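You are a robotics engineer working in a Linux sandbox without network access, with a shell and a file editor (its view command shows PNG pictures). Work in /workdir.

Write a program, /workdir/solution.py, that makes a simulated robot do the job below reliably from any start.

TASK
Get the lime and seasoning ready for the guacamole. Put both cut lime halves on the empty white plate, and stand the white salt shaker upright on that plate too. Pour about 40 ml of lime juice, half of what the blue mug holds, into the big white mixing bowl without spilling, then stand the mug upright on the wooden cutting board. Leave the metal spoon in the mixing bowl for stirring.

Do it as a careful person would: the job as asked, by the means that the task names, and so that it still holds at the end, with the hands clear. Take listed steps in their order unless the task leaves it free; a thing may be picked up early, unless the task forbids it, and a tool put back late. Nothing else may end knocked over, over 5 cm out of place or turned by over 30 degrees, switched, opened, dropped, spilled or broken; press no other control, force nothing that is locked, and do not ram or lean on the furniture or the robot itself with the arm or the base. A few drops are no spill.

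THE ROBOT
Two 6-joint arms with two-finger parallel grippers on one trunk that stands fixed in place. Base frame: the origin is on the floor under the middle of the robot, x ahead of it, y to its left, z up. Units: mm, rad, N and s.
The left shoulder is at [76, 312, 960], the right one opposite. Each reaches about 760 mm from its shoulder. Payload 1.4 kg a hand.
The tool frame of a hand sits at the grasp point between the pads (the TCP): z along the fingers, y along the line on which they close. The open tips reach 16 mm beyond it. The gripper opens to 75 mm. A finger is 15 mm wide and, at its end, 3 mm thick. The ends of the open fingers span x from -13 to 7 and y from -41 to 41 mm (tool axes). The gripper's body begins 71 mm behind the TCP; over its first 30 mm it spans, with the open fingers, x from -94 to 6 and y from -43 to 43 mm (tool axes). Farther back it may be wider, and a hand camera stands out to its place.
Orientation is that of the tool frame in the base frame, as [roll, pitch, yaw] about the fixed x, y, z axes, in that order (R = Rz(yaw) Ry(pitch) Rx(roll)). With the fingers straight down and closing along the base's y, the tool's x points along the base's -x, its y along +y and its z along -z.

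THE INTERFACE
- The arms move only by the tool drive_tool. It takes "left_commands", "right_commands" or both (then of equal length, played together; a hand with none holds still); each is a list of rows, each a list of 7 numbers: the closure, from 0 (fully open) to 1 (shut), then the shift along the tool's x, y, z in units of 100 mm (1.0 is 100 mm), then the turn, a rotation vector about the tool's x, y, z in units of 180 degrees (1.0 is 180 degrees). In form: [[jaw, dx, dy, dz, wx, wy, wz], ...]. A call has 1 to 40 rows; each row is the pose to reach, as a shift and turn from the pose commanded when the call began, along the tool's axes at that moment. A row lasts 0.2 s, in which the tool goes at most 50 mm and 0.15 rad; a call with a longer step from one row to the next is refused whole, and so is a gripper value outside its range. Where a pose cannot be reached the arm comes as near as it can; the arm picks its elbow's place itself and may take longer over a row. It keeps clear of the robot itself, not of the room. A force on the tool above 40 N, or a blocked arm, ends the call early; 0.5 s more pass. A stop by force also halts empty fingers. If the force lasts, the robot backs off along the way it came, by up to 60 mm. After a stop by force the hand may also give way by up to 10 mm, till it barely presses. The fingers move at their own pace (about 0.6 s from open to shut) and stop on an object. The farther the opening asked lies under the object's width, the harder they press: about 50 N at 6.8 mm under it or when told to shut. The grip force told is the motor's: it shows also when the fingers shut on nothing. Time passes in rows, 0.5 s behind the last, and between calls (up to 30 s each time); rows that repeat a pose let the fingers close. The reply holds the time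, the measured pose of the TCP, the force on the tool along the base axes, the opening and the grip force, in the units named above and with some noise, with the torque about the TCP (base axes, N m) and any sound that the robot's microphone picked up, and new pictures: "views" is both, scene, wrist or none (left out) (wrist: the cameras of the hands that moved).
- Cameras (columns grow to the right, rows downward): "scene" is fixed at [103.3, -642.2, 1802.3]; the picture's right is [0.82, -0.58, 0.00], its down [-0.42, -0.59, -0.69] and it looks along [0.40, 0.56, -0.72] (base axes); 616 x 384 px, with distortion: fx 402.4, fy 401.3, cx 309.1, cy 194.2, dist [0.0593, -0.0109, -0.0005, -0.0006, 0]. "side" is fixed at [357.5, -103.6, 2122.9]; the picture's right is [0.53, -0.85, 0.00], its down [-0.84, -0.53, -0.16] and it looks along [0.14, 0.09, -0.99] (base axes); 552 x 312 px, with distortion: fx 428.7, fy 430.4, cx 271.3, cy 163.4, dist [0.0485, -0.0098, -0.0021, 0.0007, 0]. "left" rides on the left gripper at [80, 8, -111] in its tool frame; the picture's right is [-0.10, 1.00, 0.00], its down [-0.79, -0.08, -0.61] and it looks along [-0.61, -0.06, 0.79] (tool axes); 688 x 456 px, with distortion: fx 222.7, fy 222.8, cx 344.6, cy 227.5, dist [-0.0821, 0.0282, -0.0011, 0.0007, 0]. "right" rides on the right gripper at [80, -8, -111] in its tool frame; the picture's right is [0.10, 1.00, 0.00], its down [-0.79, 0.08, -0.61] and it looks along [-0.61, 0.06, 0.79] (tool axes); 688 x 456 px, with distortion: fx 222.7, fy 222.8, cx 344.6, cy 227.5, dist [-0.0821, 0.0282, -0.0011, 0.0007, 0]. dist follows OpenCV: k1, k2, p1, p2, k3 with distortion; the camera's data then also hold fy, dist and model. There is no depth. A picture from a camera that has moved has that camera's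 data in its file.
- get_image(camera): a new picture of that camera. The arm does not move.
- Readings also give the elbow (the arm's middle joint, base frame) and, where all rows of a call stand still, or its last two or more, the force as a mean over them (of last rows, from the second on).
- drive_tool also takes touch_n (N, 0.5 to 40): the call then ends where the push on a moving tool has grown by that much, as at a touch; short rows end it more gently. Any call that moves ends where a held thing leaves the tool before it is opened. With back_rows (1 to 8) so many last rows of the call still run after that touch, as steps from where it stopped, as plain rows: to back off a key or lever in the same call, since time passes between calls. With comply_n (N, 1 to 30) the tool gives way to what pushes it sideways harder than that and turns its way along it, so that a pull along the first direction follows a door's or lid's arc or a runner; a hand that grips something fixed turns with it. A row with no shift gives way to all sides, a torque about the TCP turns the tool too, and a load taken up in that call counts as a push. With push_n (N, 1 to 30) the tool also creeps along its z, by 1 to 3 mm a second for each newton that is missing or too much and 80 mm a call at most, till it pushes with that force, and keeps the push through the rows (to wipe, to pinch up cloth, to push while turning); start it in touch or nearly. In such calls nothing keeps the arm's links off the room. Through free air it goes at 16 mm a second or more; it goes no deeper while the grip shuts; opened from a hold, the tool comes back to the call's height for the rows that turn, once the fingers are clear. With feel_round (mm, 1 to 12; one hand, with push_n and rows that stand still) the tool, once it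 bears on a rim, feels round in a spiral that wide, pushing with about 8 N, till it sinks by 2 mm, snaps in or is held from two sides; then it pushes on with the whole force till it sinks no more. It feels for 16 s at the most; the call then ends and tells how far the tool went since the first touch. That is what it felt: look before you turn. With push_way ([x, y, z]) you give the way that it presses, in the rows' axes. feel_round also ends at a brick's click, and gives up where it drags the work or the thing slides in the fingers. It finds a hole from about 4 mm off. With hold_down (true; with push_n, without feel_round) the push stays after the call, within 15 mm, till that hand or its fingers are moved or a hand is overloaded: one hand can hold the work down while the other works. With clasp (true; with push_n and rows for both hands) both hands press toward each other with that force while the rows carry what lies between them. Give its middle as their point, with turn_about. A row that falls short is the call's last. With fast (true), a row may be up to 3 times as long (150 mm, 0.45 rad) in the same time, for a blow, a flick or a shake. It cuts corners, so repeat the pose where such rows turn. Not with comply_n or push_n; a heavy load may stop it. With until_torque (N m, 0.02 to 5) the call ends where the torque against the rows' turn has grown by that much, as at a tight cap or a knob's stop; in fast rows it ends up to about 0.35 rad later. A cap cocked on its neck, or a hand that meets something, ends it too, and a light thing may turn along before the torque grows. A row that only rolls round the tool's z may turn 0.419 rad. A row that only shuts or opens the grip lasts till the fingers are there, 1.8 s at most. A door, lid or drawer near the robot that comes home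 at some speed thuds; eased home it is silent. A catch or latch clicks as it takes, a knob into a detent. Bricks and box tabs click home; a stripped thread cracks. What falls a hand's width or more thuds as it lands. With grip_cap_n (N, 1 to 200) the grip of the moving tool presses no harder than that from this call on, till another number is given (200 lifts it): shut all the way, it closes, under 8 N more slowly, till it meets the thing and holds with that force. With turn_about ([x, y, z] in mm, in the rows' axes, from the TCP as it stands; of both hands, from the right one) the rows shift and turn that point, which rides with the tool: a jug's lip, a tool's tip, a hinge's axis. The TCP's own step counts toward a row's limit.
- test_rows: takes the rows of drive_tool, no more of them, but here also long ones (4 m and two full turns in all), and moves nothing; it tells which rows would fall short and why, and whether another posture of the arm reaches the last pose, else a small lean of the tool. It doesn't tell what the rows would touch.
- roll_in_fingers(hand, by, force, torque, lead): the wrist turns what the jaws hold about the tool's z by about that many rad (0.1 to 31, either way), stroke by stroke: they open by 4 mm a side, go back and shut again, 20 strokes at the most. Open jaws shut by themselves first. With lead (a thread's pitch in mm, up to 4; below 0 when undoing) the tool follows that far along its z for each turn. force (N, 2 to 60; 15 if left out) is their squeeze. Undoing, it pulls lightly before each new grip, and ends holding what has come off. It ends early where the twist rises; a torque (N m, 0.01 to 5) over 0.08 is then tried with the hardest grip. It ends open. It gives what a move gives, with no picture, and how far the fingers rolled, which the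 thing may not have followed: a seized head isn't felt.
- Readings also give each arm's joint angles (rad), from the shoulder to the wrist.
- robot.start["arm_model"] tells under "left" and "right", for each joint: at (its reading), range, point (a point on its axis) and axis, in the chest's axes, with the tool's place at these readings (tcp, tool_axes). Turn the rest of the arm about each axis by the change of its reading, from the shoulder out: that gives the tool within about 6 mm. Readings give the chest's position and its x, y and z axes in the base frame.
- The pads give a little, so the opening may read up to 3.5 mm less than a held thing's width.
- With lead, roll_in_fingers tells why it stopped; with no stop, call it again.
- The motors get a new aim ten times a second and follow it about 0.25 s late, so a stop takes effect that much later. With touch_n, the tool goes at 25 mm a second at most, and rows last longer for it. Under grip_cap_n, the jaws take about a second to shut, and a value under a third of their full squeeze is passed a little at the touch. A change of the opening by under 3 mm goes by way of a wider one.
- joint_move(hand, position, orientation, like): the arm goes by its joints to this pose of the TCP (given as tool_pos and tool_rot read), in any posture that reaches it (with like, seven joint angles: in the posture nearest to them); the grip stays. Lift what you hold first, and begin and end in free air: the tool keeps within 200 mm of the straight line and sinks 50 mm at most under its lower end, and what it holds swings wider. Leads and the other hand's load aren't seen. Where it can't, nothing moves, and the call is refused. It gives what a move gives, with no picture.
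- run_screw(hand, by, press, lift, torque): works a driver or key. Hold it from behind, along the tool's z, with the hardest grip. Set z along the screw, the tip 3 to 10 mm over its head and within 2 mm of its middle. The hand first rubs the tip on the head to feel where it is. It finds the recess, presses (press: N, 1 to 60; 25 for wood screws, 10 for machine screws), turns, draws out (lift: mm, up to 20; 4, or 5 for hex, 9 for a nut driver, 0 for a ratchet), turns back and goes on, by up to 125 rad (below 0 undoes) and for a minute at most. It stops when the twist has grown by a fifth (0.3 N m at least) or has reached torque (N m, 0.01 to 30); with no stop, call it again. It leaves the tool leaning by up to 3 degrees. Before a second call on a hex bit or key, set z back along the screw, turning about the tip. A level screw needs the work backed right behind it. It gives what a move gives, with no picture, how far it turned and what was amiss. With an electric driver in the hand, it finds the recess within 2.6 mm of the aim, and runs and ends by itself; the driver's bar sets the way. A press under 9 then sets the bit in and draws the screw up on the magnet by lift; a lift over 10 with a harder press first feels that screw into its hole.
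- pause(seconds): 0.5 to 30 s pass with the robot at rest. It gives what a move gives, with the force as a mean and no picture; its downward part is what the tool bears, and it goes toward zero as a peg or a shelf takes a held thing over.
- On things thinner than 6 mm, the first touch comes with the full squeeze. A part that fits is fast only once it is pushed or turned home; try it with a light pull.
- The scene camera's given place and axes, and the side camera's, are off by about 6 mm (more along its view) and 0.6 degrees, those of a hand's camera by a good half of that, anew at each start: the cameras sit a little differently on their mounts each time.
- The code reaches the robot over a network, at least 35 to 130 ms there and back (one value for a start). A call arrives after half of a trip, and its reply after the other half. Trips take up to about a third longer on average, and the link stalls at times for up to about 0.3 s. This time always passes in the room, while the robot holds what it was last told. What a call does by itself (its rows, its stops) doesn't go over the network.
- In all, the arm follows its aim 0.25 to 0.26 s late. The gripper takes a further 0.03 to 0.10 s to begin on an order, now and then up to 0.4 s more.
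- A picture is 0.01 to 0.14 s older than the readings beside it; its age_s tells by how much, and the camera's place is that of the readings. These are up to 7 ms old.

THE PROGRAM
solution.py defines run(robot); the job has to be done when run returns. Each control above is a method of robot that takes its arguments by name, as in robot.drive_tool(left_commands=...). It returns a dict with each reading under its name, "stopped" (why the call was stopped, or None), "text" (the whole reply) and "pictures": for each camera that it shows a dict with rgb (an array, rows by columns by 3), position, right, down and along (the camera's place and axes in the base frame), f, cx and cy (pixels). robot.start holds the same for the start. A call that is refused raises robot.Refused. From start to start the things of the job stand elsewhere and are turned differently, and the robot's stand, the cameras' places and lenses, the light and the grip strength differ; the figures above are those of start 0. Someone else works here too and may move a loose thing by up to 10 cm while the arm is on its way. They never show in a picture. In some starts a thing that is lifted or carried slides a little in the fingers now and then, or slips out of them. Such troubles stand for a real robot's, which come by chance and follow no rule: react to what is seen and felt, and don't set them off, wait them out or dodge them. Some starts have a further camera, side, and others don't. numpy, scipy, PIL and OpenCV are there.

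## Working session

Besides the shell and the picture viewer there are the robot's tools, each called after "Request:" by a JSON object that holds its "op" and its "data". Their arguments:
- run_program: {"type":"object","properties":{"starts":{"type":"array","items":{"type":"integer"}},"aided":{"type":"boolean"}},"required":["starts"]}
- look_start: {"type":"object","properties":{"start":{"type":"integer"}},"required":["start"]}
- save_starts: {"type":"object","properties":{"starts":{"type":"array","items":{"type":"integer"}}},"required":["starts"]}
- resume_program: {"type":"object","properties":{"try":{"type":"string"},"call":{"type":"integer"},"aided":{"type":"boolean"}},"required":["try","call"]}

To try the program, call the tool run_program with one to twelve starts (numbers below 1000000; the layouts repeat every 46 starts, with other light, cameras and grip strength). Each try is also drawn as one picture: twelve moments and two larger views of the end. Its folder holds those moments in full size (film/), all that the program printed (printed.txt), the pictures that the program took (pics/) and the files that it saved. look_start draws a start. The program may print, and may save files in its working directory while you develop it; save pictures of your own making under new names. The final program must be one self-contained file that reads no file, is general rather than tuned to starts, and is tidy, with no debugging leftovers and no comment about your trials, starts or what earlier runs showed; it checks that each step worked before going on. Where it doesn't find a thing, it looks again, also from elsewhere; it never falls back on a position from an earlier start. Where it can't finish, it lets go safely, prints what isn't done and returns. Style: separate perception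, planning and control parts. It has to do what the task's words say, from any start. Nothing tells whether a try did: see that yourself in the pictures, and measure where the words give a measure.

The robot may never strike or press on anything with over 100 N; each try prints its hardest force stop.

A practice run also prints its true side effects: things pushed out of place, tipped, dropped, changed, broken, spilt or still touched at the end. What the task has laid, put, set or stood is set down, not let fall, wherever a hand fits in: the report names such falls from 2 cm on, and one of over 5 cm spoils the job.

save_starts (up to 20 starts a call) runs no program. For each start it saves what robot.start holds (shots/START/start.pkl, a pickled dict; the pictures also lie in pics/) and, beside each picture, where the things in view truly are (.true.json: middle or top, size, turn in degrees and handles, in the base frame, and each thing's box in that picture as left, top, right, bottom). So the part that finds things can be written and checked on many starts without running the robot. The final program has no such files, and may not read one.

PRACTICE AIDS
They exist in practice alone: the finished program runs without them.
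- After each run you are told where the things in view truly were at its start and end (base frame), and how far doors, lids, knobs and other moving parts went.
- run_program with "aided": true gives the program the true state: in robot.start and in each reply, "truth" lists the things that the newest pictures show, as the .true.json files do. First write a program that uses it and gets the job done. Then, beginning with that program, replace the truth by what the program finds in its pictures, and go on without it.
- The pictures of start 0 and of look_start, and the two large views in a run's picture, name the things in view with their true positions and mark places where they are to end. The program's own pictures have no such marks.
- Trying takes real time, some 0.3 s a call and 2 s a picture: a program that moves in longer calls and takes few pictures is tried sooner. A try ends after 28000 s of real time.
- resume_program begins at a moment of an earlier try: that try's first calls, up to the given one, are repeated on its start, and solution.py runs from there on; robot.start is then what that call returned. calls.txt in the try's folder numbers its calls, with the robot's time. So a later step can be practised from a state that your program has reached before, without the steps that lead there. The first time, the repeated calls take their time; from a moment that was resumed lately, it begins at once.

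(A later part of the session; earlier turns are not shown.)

Request:
{"op": "run_program", "data": {"starts": [6,15,7], "aided": true}}

```text
start 6: the program ran to its end; ended at 76 s after 41 calls; force stops 0; side effects: none; picture: runs/013_start6/film.png
truly, at the start (base frame, mm): lime half middle [618.0, -184.0, 948.0], turned -180.0 degrees; side plate top [670.0, -415.0, 921.0], turned -180.0 degrees; lime half middle [554.0, -178.0, 948.0], turned -140.0 degrees; salt shaker middle [681.0, -206.0, 980.0], turned -172.0 degrees; mug middle [502.0, -19.0, 982.0], turned 140.0 degrees; mixing bowl middle [710.0, -10.0, 983.0], turned 180.0 degrees; cutting board top [624.0, -40.0, 935.0], turned 180.0 degrees; spoon middle [542.0, 185.0, 944.0], turned -9.0 degrees; red onion middle [430.0, 600.0, 948.0], turned 180.0 degrees; dishwasher start button middle [412.0, 10.0, 825.0], slid to -0.0 (shut 0.0, open 2.0); cilantro bunch middle [429.0, 747.0, 953.0], turned 180.0 degrees; side plate middle [670.0, -415.0, 925.0], turned -180.0 degrees; dishwasher power button middle [412.0, 70.0, 825.0], slid to -0.0 (shut 0.0, open 2.0); dishwasher door middle [443.0, -178.0, 524.0], turned to -0.0 degrees (shut 0.0, open 88.0); cutlery drawer middle [517.0, 565.0, 752.0], slid to 0.0 (shut 0.0, open 360.0); cutting board middle [624.0, -40.0, 925.0], turned -179.0 degrees
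truly, at the end (base frame, mm): lime half middle [618.0, -184.0, 948.0], turned -180.0 degrees; side plate top [670.0, -415.0, 921.0], turned -180.0 degrees; lime half middle [554.0, -178.0, 948.0], turned -140.0 degrees; salt shaker middle [681.0, -206.0, 980.0], turned -172.0 degrees; mug middle [502.0, -19.0, 982.0], turned 140.0 degrees; mixing bowl middle [710.0, -10.0, 983.0], turned -180.0 degrees; cutting board top [624.0, -40.0, 935.0], turned -180.0 degrees; spoon middle [638.0, -20.0, 1007.0], turned 4.0 degrees; red onion middle [430.0, 600.0, 948.0], turned 180.0 degrees
truly, parts that move: dishwasher start button slides from 0 (shut) to 2 (open) mm: -0 at the start, -0 to -0 on the way, -0 at the end; dishwasher power button slides from 0 (shut) to 2 (open) mm: -0 at the start, -0 to -0 on the way, -0 at the end; dishwasher door turns from 0 (shut) to 88 (open) degrees: -0 at the start, -0 to -0 on the way, -0 at the end; cutlery drawer slides from 0 (shut) to 360 (open) mm: 0 at the start, 0 to 0 on the way, 0 at the end; kettle switch turns from 0 (shut) to 14 (open) degrees: 0 at the start, 0 to 0 on the way, 0 at the end; kettle lid turns from 0 (shut) to 82 (open) degrees: -0 at the start, -0 to -0 on the way, -0 at the end

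start 15: the program ran to its end; ended at 77 s after 44 calls; force stops 0; side effects: none; picture: runs/013_start15/film.png
truly, at the start (base frame, mm): lime half middle [568.0, 66.0, 948.0], turned -180.0 degrees; side plate top [577.0, -173.0, 921.0], turned -91.0 degrees; lime half middle [504.0, 72.0, 948.0], turned -140.0 degrees; salt shaker middle [674.0, 96.0, 980.0], turned -177.0 degrees; mug middle [454.0, 272.0, 982.0], turned -94.0 degrees; mixing bowl middle [660.0, 240.0, 983.0], turned 180.0 degrees; cutting board top [574.0, 210.0, 935.0], turned 180.0 degrees; spoon middle [471.0, 451.0, 944.0], turned 180.0 degrees; side plate middle [577.0, -173.0, 925.0], turned -91.0 degrees; dishwasher start button middle [362.0, 260.0, 825.0], slid to -0.0 (shut 0.0, open 2.0); cutting board middle [574.0, 210.0, 925.0], turned -179.0 degrees; red onion middle [380.0, 850.0, 948.0], turned 180.0 degrees; fork middle [615.0, 605.0, 926.0], turned -3.0 degrees
truly, at the end (base frame, mm): lime half middle [568.0, 66.0, 948.0], turned -180.0 degrees; side plate top [577.0, -173.0, 921.0], turned -91.0 degrees; lime half middle [504.0, 72.0, 948.0], turned -140.0 degrees; salt shaker middle [674.0, 96.0, 980.0], turned -177.0 degrees; mug middle [454.0, 272.0, 982.0], turned -94.0 degrees; mixing bowl middle [660.0, 240.0, 983.0], turned 180.0 degrees; cutting board top [574.0, 210.0, 935.0], turned 180.0 degrees; spoon middle [724.0, 203.0, 1007.0], turned 148.0 degrees; dishwasher power button middle [362.0, 320.0, 825.0], slid to -0.0 (shut 0.0, open 2.0); dishwasher start button middle [362.0, 260.0, 825.0], slid to -0.0 (shut 0.0, open 2.0); cutting board middle [574.0, 211.0, 925.0], turned -179.0 degrees; side plate middle [577.0,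 -173.0, 925.0], turned -91.0 degrees
truly, parts that move: dishwasher start button slides from 0 (shut) to 2 (open) mm: -0 at the start, -0 to -0 on the way, -0 at the end; dishwasher power button slides from 0 (shut) to 2 (open) mm: -0 at the start, -0 to -0 on the way, -0 at the end; kettle switch turns from 0 (shut) to 14 (open) degrees: 0 at the start, 0 to 0 on the way, 0 at the end; kettle lid turns from 0 (shut) to 82 (open) degrees: -0 at the start, -0 to -0 on the way, -0 at the end; tea box lid turns from 0 (shut) to 100 (open) degrees: -0 at the start, -0 to -0 on the way, -0 at the end

start 7: the program ran to its end; ended at 147 s after 80 calls; force stops 0; side effects: none; picture: runs/013_start7/film.png
truly, at the start (base frame, mm): lime half middle [618.0, -184.0, 948.0], turned -180.0 degrees; side plate top [663.0, -428.0, 921.0], turned -88.0 degrees; lime half middle [554.0, -178.0, 948.0], turned -140.0 degrees; salt shaker middle [765.0, -167.0, 980.0], turned 5.0 degrees; mug middle [489.0, 7.0, 982.0], turned -78.0 degrees; mixing bowl middle [710.0, -10.0, 983.0], turned 180.0 degrees; cutting board top [624.0, -40.0, 935.0], turned 180.0 degrees; spoon middle [570.0, 168.0, 944.0], turned 159.0 degrees; red onion middle [430.0, 600.0, 948.0], turned 180.0 degrees; dishwasher start button middle [412.0, 10.0, 825.0], slid to -0.0 (shut 0.0, open 2.0); cilantro bunch middle [429.0, 747.0, 953.0], turned 180.0 degrees; side plate middle [663.0, -428.0, 925.0], turned -88.0 degrees; dishwasher power button middle [412.0, 70.0, 825.0], slid to -0.0 (shut 0.0, open 2.0); dishwasher door middle [443.0, -178.0, 524.0], turned to -0.0 degrees (shut 0.0, open 88.0); cutlery drawer middle [517.0, 565.0, 752.0], slid to 0.0 (shut 0.0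, open 360.0); cutting board middle [624.0, -40.0, 925.0], turned -179.0 degrees
truly, at the end (base frame, mm): lime half middle [618.0, -184.0, 948.0], turned -180.0 degrees; side plate top [663.0, -428.0, 921.0], turned -88.0 degrees; lime half middle [554.0, -178.0, 948.0], turned -140.0 degrees; salt shaker middle [765.0, -167.0, 980.0], turned 5.0 degrees; mug middle [489.0, 7.0, 982.0], turned -78.0 degrees; mixing bowl middle [710.0, -10.0, 983.0], turned -180.0 degrees; cutting board top [623.0, -40.0, 935.0], turned -180.0 degrees; spoon middle [564.0, 92.0, 944.0], turned 83.0 degrees; cutting board middle [623.0, -40.0, 925.0], turned -179.0 degrees; dishwasher power button middle [412.0, 70.0, 825.0], slid to -0.0 (shut 0.0, open 2.0); kettle switch middle [807.0, 188.0, 953.0], turned to 0.0 degrees (shut 0.0, open 14.0); dishwasher start button middle [412.0, 10.0, 825.0], slid to -0.0 (shut 0.0, open 2.0); fork middle [665.0, 355.0, 926.0], turned -3.0 degrees; electric kettle middle [899.0, 155.0, 1025.0], turned -120.0 degrees; honey bottle middle [870.0, -72.0, 981.0], turned 55.0 degrees; kettle lid middle [917.0, 186.0, 1110.0], turned to -0.0 degrees (shut 0.0, open 82.0)
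truly, parts that move: dishwasher start button slides from 0 (shut) to 2 (open) mm: -0 at the start, -0 to -0 on the way, -0 at the end; dishwasher power button slides from 0 (shut) to 2 (open) mm: -0 at the start, -0 to -0 on the way, -0 at the end; dishwasher door turns from 0 (shut) to 88 (open) degrees: -0 at the start, -0 to -0 on the way, -0 at the end; cutlery drawer slides from 0 (shut) to 360 (open) mm: 0 at the start, 0 to 0 on the way, 0 at the end; kettle switch turns from 0 (shut) to 14 (open) degrees: 0 at the start, 0 to 0 on the way, 0 at the end; kettle lid turns from 0 (shut) to 82 (open) degrees: -0 at the start, -0 to -0 on the way, -0 at the end
Trouble: the spoon is out of reach
Trouble: the spoon is out of reach
Trouble: the spoon is out of reach
Trouble: the spoon is out of reach
Trouble: the spoon is out of reach
Traceback (most recent call last):
  File "solution.py", line 1857, in run
    j.attempt(j.lay_spoon)
    ~~~~~~~~~^^^^^^^^^^^^^
  File "solution.py", line 1738, in attempt
    raise Trouble("too many tries have failed")
<run_path>.Trouble: too many tries have failed
```

```bash
cd /workdir && wc -l src/*.py && cat dev/build.sh && cat src/c_planning.py
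```

```text
  348 src/a_geometry.py
  526 src/b_perception.py
  417 src/c_planning.py
  141 src/d_control.py
  335 src/e_job.py
 1767 total
#!/bin/bash
# build.sh [dev files appended]
cd /workdir; cat src/*.py "$@" > solution.py


# ======================================================================================
# PLANNING: many candidate poses are rated by reach and clearance; ways go by joint angles
# ======================================================================================

ROOMY = 45.0  # a gap that is as good as any larger one
TRAVEL_GAP = 22.0
HOVER = 65.0  # how far before a grasp or a setting down the straight way begins
EASY = 1.2  # the cost of a plan that isn't worth bettering by a stop on the way
SECOND_STOP = 2.0  # the cost of needing a further stop
TURNS = np.arange(-180, 180, 7.5) * DEG
PARKED = {hand: hand_pose((270, -380 * MIRROR[hand], 1150), 0.0, 35 * DEG) for hand in HANDS}
PAD = np.array([1.0, 0.0, 10.0])  # the middle of the fingertips' pads
SPOON_NECK = np.array([-58.0, 0.0, 14.0])


@dataclass
class Grip:
    opening: float  # on the way to the thing
    release: float  # on the way from it
    force: float
    widths: tuple  # the openings that a good hold may read
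    press: float = 0.0  # how far the fingertips go on down before they shut


GRIPS = {"lime": Grip(74, 62, 14, (36, 54)), "salt": Grip(72, 60, 25, (30, 44)),
         "mug": Grip(36, 32, 60, (0.8, 22)), "spoon": Grip(34, 26, 20, (1.2, 16), 6.0)}


class Room:
    """What an arm has to keep clear of."""

    def __init__(self, world, hand, without=()):
        names = [name for name in world.anchors if name not in without and world.holders[name] != hand]
        self.to_board = inverse(world.pose("board"))
        self.walls = [(inverse(world.pose(name)), shape_of(name).walls) for name in names if shape_of(name).walls]
        self.balls = [placed(world.pose(name), shape_of(name).knobs) for name in names
                      if shape_of(name).knobs is not None]

    def ground_gap(self, spheres):
        """The least gap to counter and board."""
        beyond = np.abs(carry(self.to_board, spheres[..., :3]) - UP * BOARD_THICKNESS / 2)
        beyond -= np.r_[BOARD_HALF, BOARD_THICKNESS / 2]
        board = np.linalg.norm(np.maximum(beyond, 0), axis=-1) + np.minimum(beyond.max(-1), 0)
        return (np.minimum(board, spheres[..., 2] - COUNTER_TOP) - spheres[..., 3]).min(-1)

    def thing_gap(self, spheres):
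        """The least gap to the things and to whatever stands behind the board."""
        centres, radii = spheres[..., :3].reshape(-1, 3), spheres[..., 3].ravel()
        gap = np.minimum(ROOMY + radii, BOARD_HALF[0] + 25 - carry(self.to_board, centres)[:, 0])
        for to_thing, walls in self.walls:
            local = carry(to_thing, centres)
            near = np.flatnonzero(np.linalg.norm(local, axis=1) < 150 + ROOMY + radii)
            section = np.c_[np.hypot(local[near, 0], local[near, 1]), local[near, 2]]
            for r0, z0, r1, z1, thickness in walls:
                start, run = np.array([r0, z0]), np.array([r1 - r0, z1 - z0])
                nearest = start + np.clip((section - start) @ run / (run @ run), 0, 1)[:, None] * run
                gap[near] = np.minimum(gap[near], np.linalg.norm(section - nearest, axis=1) - thickness)
        for balls in self.balls:
            low, high = (balls[:, :3] - balls[:, 3:]).min(0), (balls[:, :3] + balls[:, 3:]).max(0)
            near = np.flatnonzero(np.linalg.norm(centres - np.clip(centres, low, high), axis=1) < ROOMY + radii)
            gap[near] = np.minimum(gap[near], (cdist(centres[near], balls[:, :3]) - balls[:, 3]).min(1))
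        return (gap - radii).reshape(spheres.shape[:-1]).min(-1)

    def gap(self, spheres):
        return np.minimum(self.ground_gap(spheres), self.thing_gap(spheres))


def worry(margin, scale=5.0):
    """The cost of a small margin; endless where none is left."""
    return np.where(margin > 0, np.exp(-np.maximum(margin, 0) / scale), np.inf)


def add_cost(costs, cost_of, poses):
    """Add to the costs of those poses that aren't ruled out yet."""
    able = np.flatnonzero(np.isfinite(costs))
    if len(able):
        costs[able] += cost_of(poses[able])


def combinations(*values):
    """Arrays that together run through every combination of the values."""
    return [array.ravel() for array in np.meshgrid(*values, indexing="ij")]


def backed_off(tool, distance):
    """Tool poses drawn back along the fingers and upward: the way of open fingers."""
    return shift(distance * unit(0.6 * UP - tool[..., :3, 2])) @ tool


def lifted(tool, distance):
    """Tool poses raised and drawn back a little: the way of a load."""
    return shift(distance * unit(3 * UP - tool[..., :3, 2])) @ tool


def straight_way(arm, start, goal):
    """Joint angles along the straight way between two tool poses."""
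    twist = twist_between(start, goal)
    count = 1 + int(max(np.linalg.norm(twist[:3]) / 4, np.linalg.norm(twist[3:]) / DEG))
    return arm.solve(np.array([nudged(start, twist * k) for k in np.linspace(0, 1, count + 1)]))[0]


class Planner:
    """Plans for one arm in the room as it is known now, without some things."""

    def __init__(self, world, hand, without=()):
        self.world, self.hand, self.arm = world, hand, world.arm(hand)
        self.room = Room(world, hand, without)
        self.load = world.load_of(hand) if world.load_of(hand) not in without else None

    def heading(self, place):
        return bearing(place - ARM_BASE[self.hand])

    def cost(self, tools, opening):
        """How near tool poses are to the arm's limits and to bumping into something."""
        def bumping(angles):
            body, fingers = arm_spheres(self.hand, self.arm.frames(angles), opening)
            return 2 * worry(self.room.gap(body)) + worry(self.room.thing_gap(fingers), 4.0)

        angles, slack = self.arm.solve(tools)
        costs = worry(slack - 0.5) + 0.1 * (angles[:, 4] - np.pi / 2) ** 2 + 0.03 * angles[:, 5] ** 2
        add_cost(costs, bumping, angles)
        return costs

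    def visit_cost(self, tools, opening, costs=0.0):
        """The cost of coming to tool poses and of leaving them along the straight ways."""
        costs = costs + 0.3 * worry(self.arm.solve(lifted(tools, HOVER))[1] + 3)
        add_cost(costs, lambda tools: self.cost(tools, opening), tools)
        for distance in (12, 25, 45, HOVER):
            add_cost(costs, lambda tools: 0.15 * self.cost(backed_off(tools, distance), opening), tools)
        return costs

    def setting(self, name, in_hand, poses, costs):
        """The best of these poses for setting down a thing so held, and its cost."""
        def load_cost(tools):
            spheres = [placed(lifted(tools, height) @ in_hand, shape_of(name).spheres) for height in (0, 15, 30)]
            return worry(self.room.thing_gap(np.concatenate(spheres, 1)) + 2, 8.0)

        tools = poses @ inverse(in_hand)
        costs = self.visit_cost(tools, GRIPS[kind_of(name)].release, costs)
        add_cost(costs, load_cost, tools)
        return poses[costs.argmin()], costs.min()

    def raised(self, angles, height):
        """A posture with the tool so much higher, drawn toward the robot as far as that needs."""
        tool = self.arm.frames(angles)[3]
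        inward = -level(self.heading(tool[:3, 3]))
        across = np.cross(inward, UP)
        options = [nudged(tool, np.r_[height * UP + back * inward, -across * rise * DEG])
                   for back, rise in itertools.product((0, 20, 45, 80, 130), (0, 10, 20))]
        found, slack = self.arm.solve(np.array(options))
        return found[np.argmax(np.minimum(slack, 3))]

    def detours(self, start, goal):
        heights = (0, 30, 60, 100, 150, 200)
        outs, ins = ([end] + [self.raised(end, height) for height in heights[1:]] for end in (start, goal))
        for i, j in sorted(itertools.product(range(len(heights)), repeat=2), key=lambda ij: sum(ij) + max(ij)):
            yield [start, outs[i], ins[j], goal]
        parked = self.arm.solve(PARKED[self.hand])[0]
        for i, j in itertools.product((1, 3, 5), repeat=2):
            yield [start, outs[i], np.r_[outs[i][0], parked[1:]], np.r_[ins[j][0], parked[1:]], ins[j], goal]

    def route(self, goal):
        """Joint angles from where the arm is to a tool pose, clear of everything and no higher than needed."""
        start, (goal, slack) = self.world.angles(self.hand), self.arm.solve(goal)
        if slack < -6:
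            raise Trouble("the place is out of reach")
        room, best, best_lack = copy.copy(self.room), None, np.inf
        room.balls = room.balls + [self.world.spheres(other) + [0, 0, 0, 15] for other in HANDS if other != self.hand]
        for stops in self.detours(start, goal):
            path = np.vstack([np.linspace(a, b, 2 + int(np.abs(b - a).max() / 0.02)) for a, b in zip(stops, stops[1:])])
            frames = self.arm.frames(path)
            parts = list(arm_spheres(self.hand, frames, self.world.opening[self.hand]))
            if self.load:
                poses = frames[3] @ self.world.in_hand(self.load)
                parts.append(placed(poses, shape_of(self.load).spheres))
                if self.load == "mug" and tilt_of(poses).max() > max(25 * DEG, tilt_of(poses[[0, -1]]).max() + DEG):
                    continue
            way = np.r_[0, np.cumsum(np.linalg.norm(np.diff(frames[3][:, :3, 3], axis=0), axis=1))]
            gaps = np.array([room.gap(spheres) for spheres in parts])
            wanted = np.minimum(np.minimum(gaps[:, :1] + 0.2 * way, gaps[:, -1:] + 0.2 * (way[-1] - way)), TRAVEL_GAP)
            lack = (wanted - gaps).max()
            if lack < best_lack:
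                best, best_lack = path, lack
            if lack < 2:
                break
        if best_lack > TRAVEL_GAP / 2:
            raise Trouble("there is no free way")
        return best


# ---- goals: goal(planner, name, in_hand) tells the best pose for a thing so held, and its cost


def on_plate(world, name):
    if name not in world.anchors or "plate" not in world.anchors or world.holders[name]:
        return False
    return np.linalg.norm((world.place(name) - world.place("plate"))[:2]) < (42 if name == "salt" else 68)


def all_turns(places, costs):
    """Upright poses at these places, turned every way, with the places' costs."""
    return (shift(places)[:, None] @ spin(2, TURNS)).reshape(-1, 4, 4), np.repeat(costs, len(TURNS))


def onto_plate(planner, name, in_hand):
    """The lime halves go side by side at the edge of the plate's floor, the salt where room is left."""
    world = planner.world
    middle = world.place("plate") + PLATE_FLOOR * UP
    if name == "salt":
        spots = middle + np.vstack([[0, 0, 0], ring(15, 0, 0, 8)[:, :3], ring(28, 0, 0, 16)[:, :3]])
        return planner.setting(name, in_hand, *all_turns(spots, np.zeros(len(spots))))
    spots = middle + ring(43, 0, 0, 20)[:, :3]
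    costs = 0.05 - 0.001 * (spots - middle)[:, 0]
    for other in LIMES:
        if other != name and on_plate(world, other):
            costs += ((np.linalg.norm((spots - world.place(other))[:, :2], axis=1) - 76) / 20) ** 2
    return planner.setting(name, in_hand, *all_turns(spots, costs))


def board_spots(world, name, step):
    """Places on the board that are well away from its edges and from the other things."""
    size, spots = FOOTPRINT[kind_of(name)], grid(world.place("board"), BOARD_HALF, step) + BOARD_TOP * UP
    spots = spots[world.on_board(spots, size + 20)]
    for other in world.anchors:
        if other not in (name, "board", "plate"):
            outline = carry(world.pose(other), np.vstack([solid.corners for solid in shape_of(other).solids]))
            spots = spots[cdist(spots[:, :2], outline[:, :2]).min(1) > size + 15]
            spots = spots[np.linalg.norm((spots - world.place(other))[:, :2], axis=1) > FOOTPRINT[kind_of(other)]]
    return spots


def onto_board(planner, name, in_hand):
    """Somewhere in easy reach on the board, clear of the ways that the spoon has to take."""
    world = planner.world
    spots = board_spots(world, name, 30)
    costs = np.linalg.norm((spots - ARM_BASE[planner.hand])[:, :2], axis=1) / 1000
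    if name != "spoon" and "spoon" in world.anchors:
        base = min(ARM_BASE.values(), key=lambda base: np.linalg.norm(base - world.place("spoon")))
        ways = np.vstack([np.linspace(base, world.place(end), 30) for end in ("spoon", "bowl")])
        costs += 1.5 * np.exp(-(cdist(spots[:, :2], ways[:, :2]).min(1) / 110) ** 2)
    best = np.argsort(costs)[:30]
    return planner.setting(name, in_hand, *all_turns(spots[best], costs[best]))


def into_bowl(planner, name, in_hand):
    """The hand rolls over, so that the spoon's head comes to the bowl's floor with its handle over the rim."""
    floor = planner.world.place("bowl") + BOWL_FLOOR * UP
    heading, pitch, roll, along = combinations(planner.heading(floor) + np.arange(-45, 46, 15) * DEG,
                                               np.arange(30, 94, 7) * DEG, np.arange(-135, 136, 9) * DEG, (-40, -25, -10, 5))
    poses = hand_pose([0, 0, 0], heading, pitch) @ spin(2, roll) @ in_hand
    slope = np.arcsin(-poses[:, 2, 0])
    poses[:, :3, 3] = floor + along[:, None] * level(bearing(poses[:, :3, 0]))
    spheres = placed(poses, SPOON_SPHERES)
    poses[:, 2, 3] += floor[2] - (spheres[..., 2] - spheres[..., 3]).min(1)

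    def leaning(poses):
        gap = planner.room.thing_gap(placed(poses, SPOON_SPHERES[SPOON_SPHERES[:, 0] < -60]))
        return worry(gap, 3.0) + gap / 50

    costs = np.where(np.abs(slope - 46 * DEG) < 14 * DEG, ((slope - 46 * DEG) / (25 * DEG)) ** 2, np.inf)
    add_cost(costs, leaning, poses)
    costs = planner.visit_cost(poses @ inverse(in_hand), GRIPS[name].release, costs)
    return poses[costs.argmin()], costs.min()


@dataclass
class Pour:
    """Ways of tilting the mug sideways about its lip; each field may hold many."""
    lip: np.ndarray  # the place over which the lip stays, as high as the mug's lowest point
    way: np.ndarray  # the bearing toward which the mug tilts
    side: np.ndarray  # 1 or -1: the lip is a quarter turn left or right of the handle

    def __getitem__(self, index):
        return Pour(self.lip[index], self.way[index], self.side[index])

    def pose(self, tilt):
        return (shift(self.lip + MUG_HEIGHT * np.cos(tilt) * UP) @ spin(2, self.way) @ spin(1, tilt)
                @ shift([-MUG_WALL, 0, -MUG_HEIGHT]) @ spin(2, -self.side * np.pi / 2))


def over_bowl(planner, name, in_hand):
    """The mug pours near the bowl's middle and stays above its rim; this tells a Pour, not a pose."""
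    rim = planner.world.place("bowl") + BOWL_HEIGHT * UP
    offsets = np.vstack([[0, 0, 0], ring(25, 0, 0, 6)[:, :3], ring(50, 0, 0, 12)[:, :3]])
    index, height, way, side = combinations(np.arange(len(offsets)), (12, 24), np.arange(70, 170, 10) * DEG, (-1, 1))
    pours = Pour(rim + offsets[index] + height[:, None] * UP, planner.heading(rim) - side * way, side)
    costs = (np.linalg.norm(offsets[index] + 12 * level(pours.way), axis=1) / 60) ** 4 + height / 150
    for tilt in np.array([80, 66, 48]) * DEG:
        add_cost(costs, lambda pours: planner.cost(pours.pose(tilt) @ inverse(in_hand), 14) / 2, pours)
        add_cost(costs, lambda pours: worry(planner.room.gap(placed(pours.pose(tilt), SHAPES[name].spheres))), pours)
    return pours[costs.argmin()], costs.min()


# ---- grasps


@dataclass
class Move:
    """A grasp and the goal that it is chosen for."""
    cost: float
    hand: str = None
    tool: np.ndarray = None
    goal: object = None


def pinch(point, depth, heading, pitch, cost=0.0):
    """Holds on a point of the spoon, with the fingertips so far below it."""
    askew = np.array([0, -8, 8, -16, 16]) * DEG
    place = point + (6 * np.cos(pitch) + 5 * np.sin(pitch) - depth) * UP
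    return hand_pose(place, heading + askew, pitch) @ shift(-PAD), cost + (askew / (20 * DEG)) ** 2


def holds_on(name):
    """Lists of tool poses in a thing's frame, with their costs; those of one list hold it much alike."""
    kind = kind_of(name)
    if kind == "lime":
        return [(hand_pose(22 * UP, TURNS, pitch * DEG), 0.0) for pitch in (20, 28, 35, 41, 46, 50, 53)]
    if kind == "salt":
        return [(hand_pose(height * UP, TURNS, pitch * DEG) @ shift([3, 0, -depth]), cost)
                for height, depth, cost in ((68, 0, 0.0), (79, 4, 0.1), (84, 10, 0.5))
                for pitch in (40, 50, 58, 65, 71, 76, 80, 83)]
    if kind == "spoon":
        return [pinch(np.array([x, 0, z]), z - 2, end, pitch * DEG, cost) for end in (0, np.pi)
                for x, z, cost in ((-108, 7, 0.0), (-122, 5, 0.2)) for pitch in (18, 28, 37, 44)]
    return [(hand_pose([[61, 0, 55]], np.pi, pitch * DEG), 0.0) for pitch in (40, 48, 55, 62, 68, 74)]


def holds_for_a_stop(name):
    """Holds that will do for turning a thing or for bringing it nearer."""
    if name == "spoon":
        return [pinch(SPOON_NECK, 3, end, pitch * DEG) for end in (0, np.pi) for pitch in (5, 15, 25, 33, 40, 46, 51)]
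    if name == "salt":
        return holds_on(name) + [(hand_pose(83 * UP, TURNS, pitch * DEG) @ shift([3, 0, -depth]), depth / 15)
                                 for depth in (15, 19) for pitch in (80, 83, 85)]
    if name == "mug":
        return holds_on(name) + [
            (hand_pose((MUG_HEIGHT - 11) * UP + side * MUG_WALL * level(part + np.pi / 2), part, pitch * DEG)
             @ shift([2, 0, -2]), 0.0)
            for side in (-1, 1) for pitch in (10, 25, 40, 55) for part in np.array_split(TURNS, 16)]
    return holds_on(name)


def plan_grasp(world, name, goal, holds):
    """The move that is best for taking the thing and for the goal after that."""
    pose, best = world.pose(name), Move(np.inf)
    options = []
    for hand in HANDS:
        taker, carrier = Planner(world, hand), Planner(world, hand, [name])
        for tools, extra in holds:
            costs = taker.visit_cost(pose @ tools, GRIPS[kind_of(name)].opening, extra)
            options.append((costs.min(), carrier, tools[costs.argmin()]))
    for cost, carrier, tool in sorted(options, key=lambda option: option[0]):
        if cost < best.cost:
            cost += goal(carrier, name, inverse(tool))[1]
            best = min(best, Move(cost, carrier.hand, pose @ tool, goal), key=lambda move: move.cost)
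    return best


def stop_on_the_way(world, name, goal):
    """A goal: a pose on the board from which the thing is easily brought to this goal."""
    spots = np.vstack([world.place(name), board_spots(world, name, 45)])
    apart = np.linalg.norm((spots - world.place(name))[:, :2], axis=1)
    spots = spots[np.argsort(apart)[:12 if name == "mug" else 40]]
    poses, costs = all_turns(spots, np.full(len(spots), np.inf))
    for hand in HANDS:
        planner = Planner(world, hand, [name])
        options = [(np.min(extra) + goal(planner, name, inverse(tools[0]))[1], tools[0])
                   for tools, extra in holds_on(name)]
        for rest, tool in sorted(options, key=lambda option: option[0])[:4]:
            costs = np.minimum(costs, planner.visit_cost(poses @ tool, GRIPS[kind_of(name)].opening, rest))
    if shape_of(name).round:
        costs = np.repeat(costs.reshape(len(spots), -1).min(1), len(TURNS))
    else:
        easy = np.argsort(costs)[:200]
        turns = np.abs(wrap(bearing(poses[:, None, :3, 0]) - bearing(poses[easy, :3, 0])))
        gone = cdist(poses[:, :2, 3], poses[easy, :2, 3])
        costs = np.minimum(costs, np.min(costs[easy] + SECOND_STOP + turns / (40 * DEG) + gone / 200, 1))
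    if name == "spoon":
        costs[~world.on_board(carry(poses, [[SPOON_END, 0, 0]])[:, 0], 10)] = np.inf
        poses = np.vstack([poses @ spin(0, lean * DEG) for lean in (0, -20, 20)])
        costs = np.r_[costs, costs + 0.2, costs + 0.2]
    return lambda planner, name, in_hand: planner.setting(name, in_hand, poses, costs)


def plan_move(world, name, goal):
    """The move to the goal or, where that is hard, to a stop from which it is easier."""
    move = plan_grasp(world, name, goal, holds_on(name))
    if move.cost > EASY:
        detour = plan_grasp(world, name, stop_on_the_way(world, name, goal), holds_for_a_stop(name))
        if detour.cost + 0.4 < move.cost:
            return detour
    if not move.hand:
        raise Trouble(f"the {name} is out of reach")
    return move


def plan_look(world, point, slant):
    """A free hand and a tool pose from which its camera looks down on a point at about this slant."""
    best = Move(np.inf)
    for hand in (hand for hand in HANDS if not world.load_of(hand)):
        planner = Planner(world, hand)
        heading, pitch, aside, distance = combinations(planner.heading(point) + np.array([-30, 0, 30]) * DEG,
                                                       np.arange(5, 60, 6) * DEG, np.array([14, 22, 30, 36]) * DEG,
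                                                       (150, 180, 220, 270, 330))
        tools = hand_pose([0, 0, 0], heading, pitch)
        cameras = tools @ world.mounts[hand] @ spin(0, aside)
        tools[:, :3, 3] = point - distance[:, None] * cameras[:, :3, 2] - cameras[:, :3, 3]
        costs = ((np.arccos(-cameras[:, 2, 2]) - slant) / (20 * DEG)) ** 2 + distance / 400
        add_cost(costs, lambda tools: planner.cost(tools, FULL_OPENING), tools)
        add_cost(costs, lambda tools: planner.cost(shift(-18 * UP) @ tools, FULL_OPENING), tools)
        add_cost(costs, lambda tools: worry(tools[:, 2, 3] - BOARD_TOP - 50), tools)
        best = min(best, Move(costs.min(), hand, tools[costs.argmin()]), key=lambda move: move.cost)
    if not best.hand:
        raise Trouble("no hand can look there")
    return best
```

```bash
cd /workdir && cat src/d_control.py
```

```text
# ======================================================================================
# CONTROL: ways become rows for the robot; what the soft joints fall short is made up for
# ======================================================================================

STIFFNESS = np.array([80, 80, 80, 10, 10, 10]) * 1e3
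FRICTION = np.array([0.2, 0.45, 0.45, 0.25, 0.28, 0.12]) * DEG
MOST_BIAS = np.array([1.0, 1.5, 1.5, 2.5, 2.0, 2.0]) * DEG


class Body:
    """Moves the arms and the fingers, and keeps the world's readings fresh.

    A joint's aim leads its angle by the sag under the load, by the rub of its friction,
    and by a bias: what these two leave unexplained.
    """

    def __init__(self, robot, world):
        self.robot, self.world = robot, world
        self.note(robot.start)
        self.aim = dict(world.read)
        self.rub = {hand: np.zeros(6) for hand in HANDS}
        self.closure = dict.fromkeys(HANDS, 0.0)
        self.weight = dict.fromkeys(HANDS, 0.0)
        self.cameras = [name for name in ("scene", "side") if name in robot.start["pictures"]]
        for hand in HANDS:
            world.mounts[hand] = inverse(world.read[hand]) @ camera_pose(robot.start["pictures"][hand])

    def note(self, reply):
        for hand in HANDS:
            pose = shift(reply[hand + "_tool_pos"])
            pose[:3, :3] = Rotation.from_euler("xyz", reply[hand + "_tool_rot"]).as_matrix()
            self.world.note_arm(hand, pose, reply[hand + "_width"])

    def picture(self, camera):
        view = View(camera, self.robot.get_image(camera=camera)["pictures"][camera])
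        if camera in HANDS:
            self.world.note_arm(camera, view.given @ inverse(self.world.mounts[camera]), self.world.opening[camera])
        return view

    def wait(self, seconds):
        self.note(self.robot.pause(seconds=seconds))

    def holds(self, hand):
        """Whether the shut fingers have something of the load's width between them."""
        load = self.world.load_of(hand)
        return bool(load) and self.world.opening[hand] > GRIPS[kind_of(load)].widths[0]

    def send(self, hand, poses, **options):
        """Drive through poses, as the robot reads them, one for each row."""
        while len(poses):
            steps = inverse(self.aim[hand]) @ poses[:40]
            turns = Rotation.from_matrix(steps[:, :3, :3]).as_rotvec()
            rows = np.c_[np.full(len(steps), self.closure[hand]), steps[:, :3, 3] / 100, turns / np.pi]
            try:
                reply = self.robot.drive_tool(**{hand + "_commands": rows.tolist()}, **options)
            except self.robot.Refused as refusal:
                raise Trouble(f"the robot refused a move: {refusal}") from refusal
            self.note(reply)
            if reply["stopped"]:
                self.aim[hand], self.rub[hand] = self.world.read[hand], np.zeros(6)
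                raise Trouble(f"the {hand} arm was stopped: {reply['stopped']}")
            short = re.search(r"out of reach.*?row (\d+)", reply["text"])
            if short:
                angles = self.world.angles(hand)
                self.aim[hand] = self.world.arm(hand).read_pose(angles + self.weight[hand] * self.give(hand, angles))
            else:
                self.aim[hand] = self.aim[hand] @ steps[-1]
            poses = poses[int(short[1]) if short else 40:]
            if self.world.load_of(hand) and not self.holds(hand):
                raise Trouble(f"the {self.world.load_of(hand)} slipped out")

    def glide(self, hand, poses, pace):
        """Drive along poses at so many mm a row, easing in and out."""
        poses = np.concatenate([[self.aim[hand]], poses])
        twists = np.array([twist_between(a, b) for a, b in zip(poses, poses[1:])])
        sizes = np.maximum(np.linalg.norm(twists[:, :3], axis=1), 300 * np.linalg.norm(twists[:, 3:], axis=1)) + 1e-6
        way = np.r_[0, np.cumsum(sizes)]
        count = int(way[-1] / pace) + 2
        speeds = np.minimum(np.minimum(np.arange(count) + 1, count - np.arange(count)), 2)
        stations = np.cumsum(speeds) / speeds.sum() * way[-1]
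        index = np.clip(np.searchsorted(way, stations) - 1, 0, len(twists) - 1)
        rows = [nudged(poses[i], twists[i] * (station - way[i]) / sizes[i]) for i, station in zip(index, stations)]
        self.send(hand, np.array(rows + rows[-1:]))

    def give(self, hand, angles):
        """How far the joints give way for each newton that the load weighs."""
        load = self.world.load_of(hand)
        centre = carry(self.world.in_hand(load), [shape_of(load).centre]) if load else np.zeros((1, 3))
        tried = angles[..., None, :] + 1e-4 * np.eye(7, 6)
        heights = carry(arm_frames(hand, tried)[3], centre)[..., 0, 2]
        return (heights[..., :6] - heights[..., 6:]) / 1e-4 / STIFFNESS

    def bias(self, hand):
        angles = self.world.angles(hand)
        lead = self.world.arm(hand).true_angles(self.aim[hand]) - angles
        return lead - self.weight[hand] * self.give(hand, angles) - self.rub[hand]

    def weigh(self, hand):
        """Correct the weight of a freely hanging load by how far the wrist sags."""
        give, weight = self.give(hand, self.world.angles(hand))[3], self.weight[hand]
        change = self.bias(hand)[3] * give / (give**2 + 0.01**2)
        self.weight[hand] = np.clip(weight + change, 0.75 * weight, 1.3 * weight)

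    def follow(self, hand, path, pace, keep_bias=False):
        """Drive along a way of true joint angles."""
        bias = np.clip(self.bias(hand), -MOST_BIAS, MOST_BIAS) * keep_bias
        sags, rubs = self.weight[hand] * self.give(hand, path), [self.rub[hand]]
        for step, sag in zip(np.diff(path, axis=0), sags):
            limit = FRICTION + 0.1 * np.abs(sag)
            rubs.append(np.clip(rubs[-1] + 5 * step, -limit, limit))
        self.rub[hand] = rubs[-1]
        self.glide(hand, self.world.arm(hand).read_pose(path + sags + rubs + bias)[1:], pace)

    def slide(self, hand, goal, pace, keep_bias=False):
        """Go straight to a tool pose."""
        self.follow(hand, straight_way(self.world.arm(hand), self.world.tool(hand), goal), pace, keep_bias)

    def settle(self, hand, goal, tolerance, tries=3):
        """Go on toward a tool pose till the readings are within so many mm of it."""
        for _ in range(tries):
            miss = twist_between(self.world.tool(hand), goal)
            if np.linalg.norm(miss[:3]) + 40 * np.linalg.norm(miss[3:]) < tolerance + 0.4:
                break
            self.slide(hand, goal, 8, keep_bias=True)

    def unload(self, hand):
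        """Let what the load stands on take its weight."""
        self.weight[hand] = 0.0
        self.follow(hand, np.array([self.world.angles(hand)] * 2), 8)

    def open(self, hand, opening):
        self.closure[hand] = 1 - opening / FULL_OPENING
        self.send(hand, np.array([self.aim[hand]] * 2))

    def squeeze(self, hand, force):
        """Shut the fingers with this force; tell their opening."""
        self.closure[hand] = 1.0
        self.send(hand, np.array([self.aim[hand]] * 3), grip_cap_n=force)
        return self.world.opening[hand]
```

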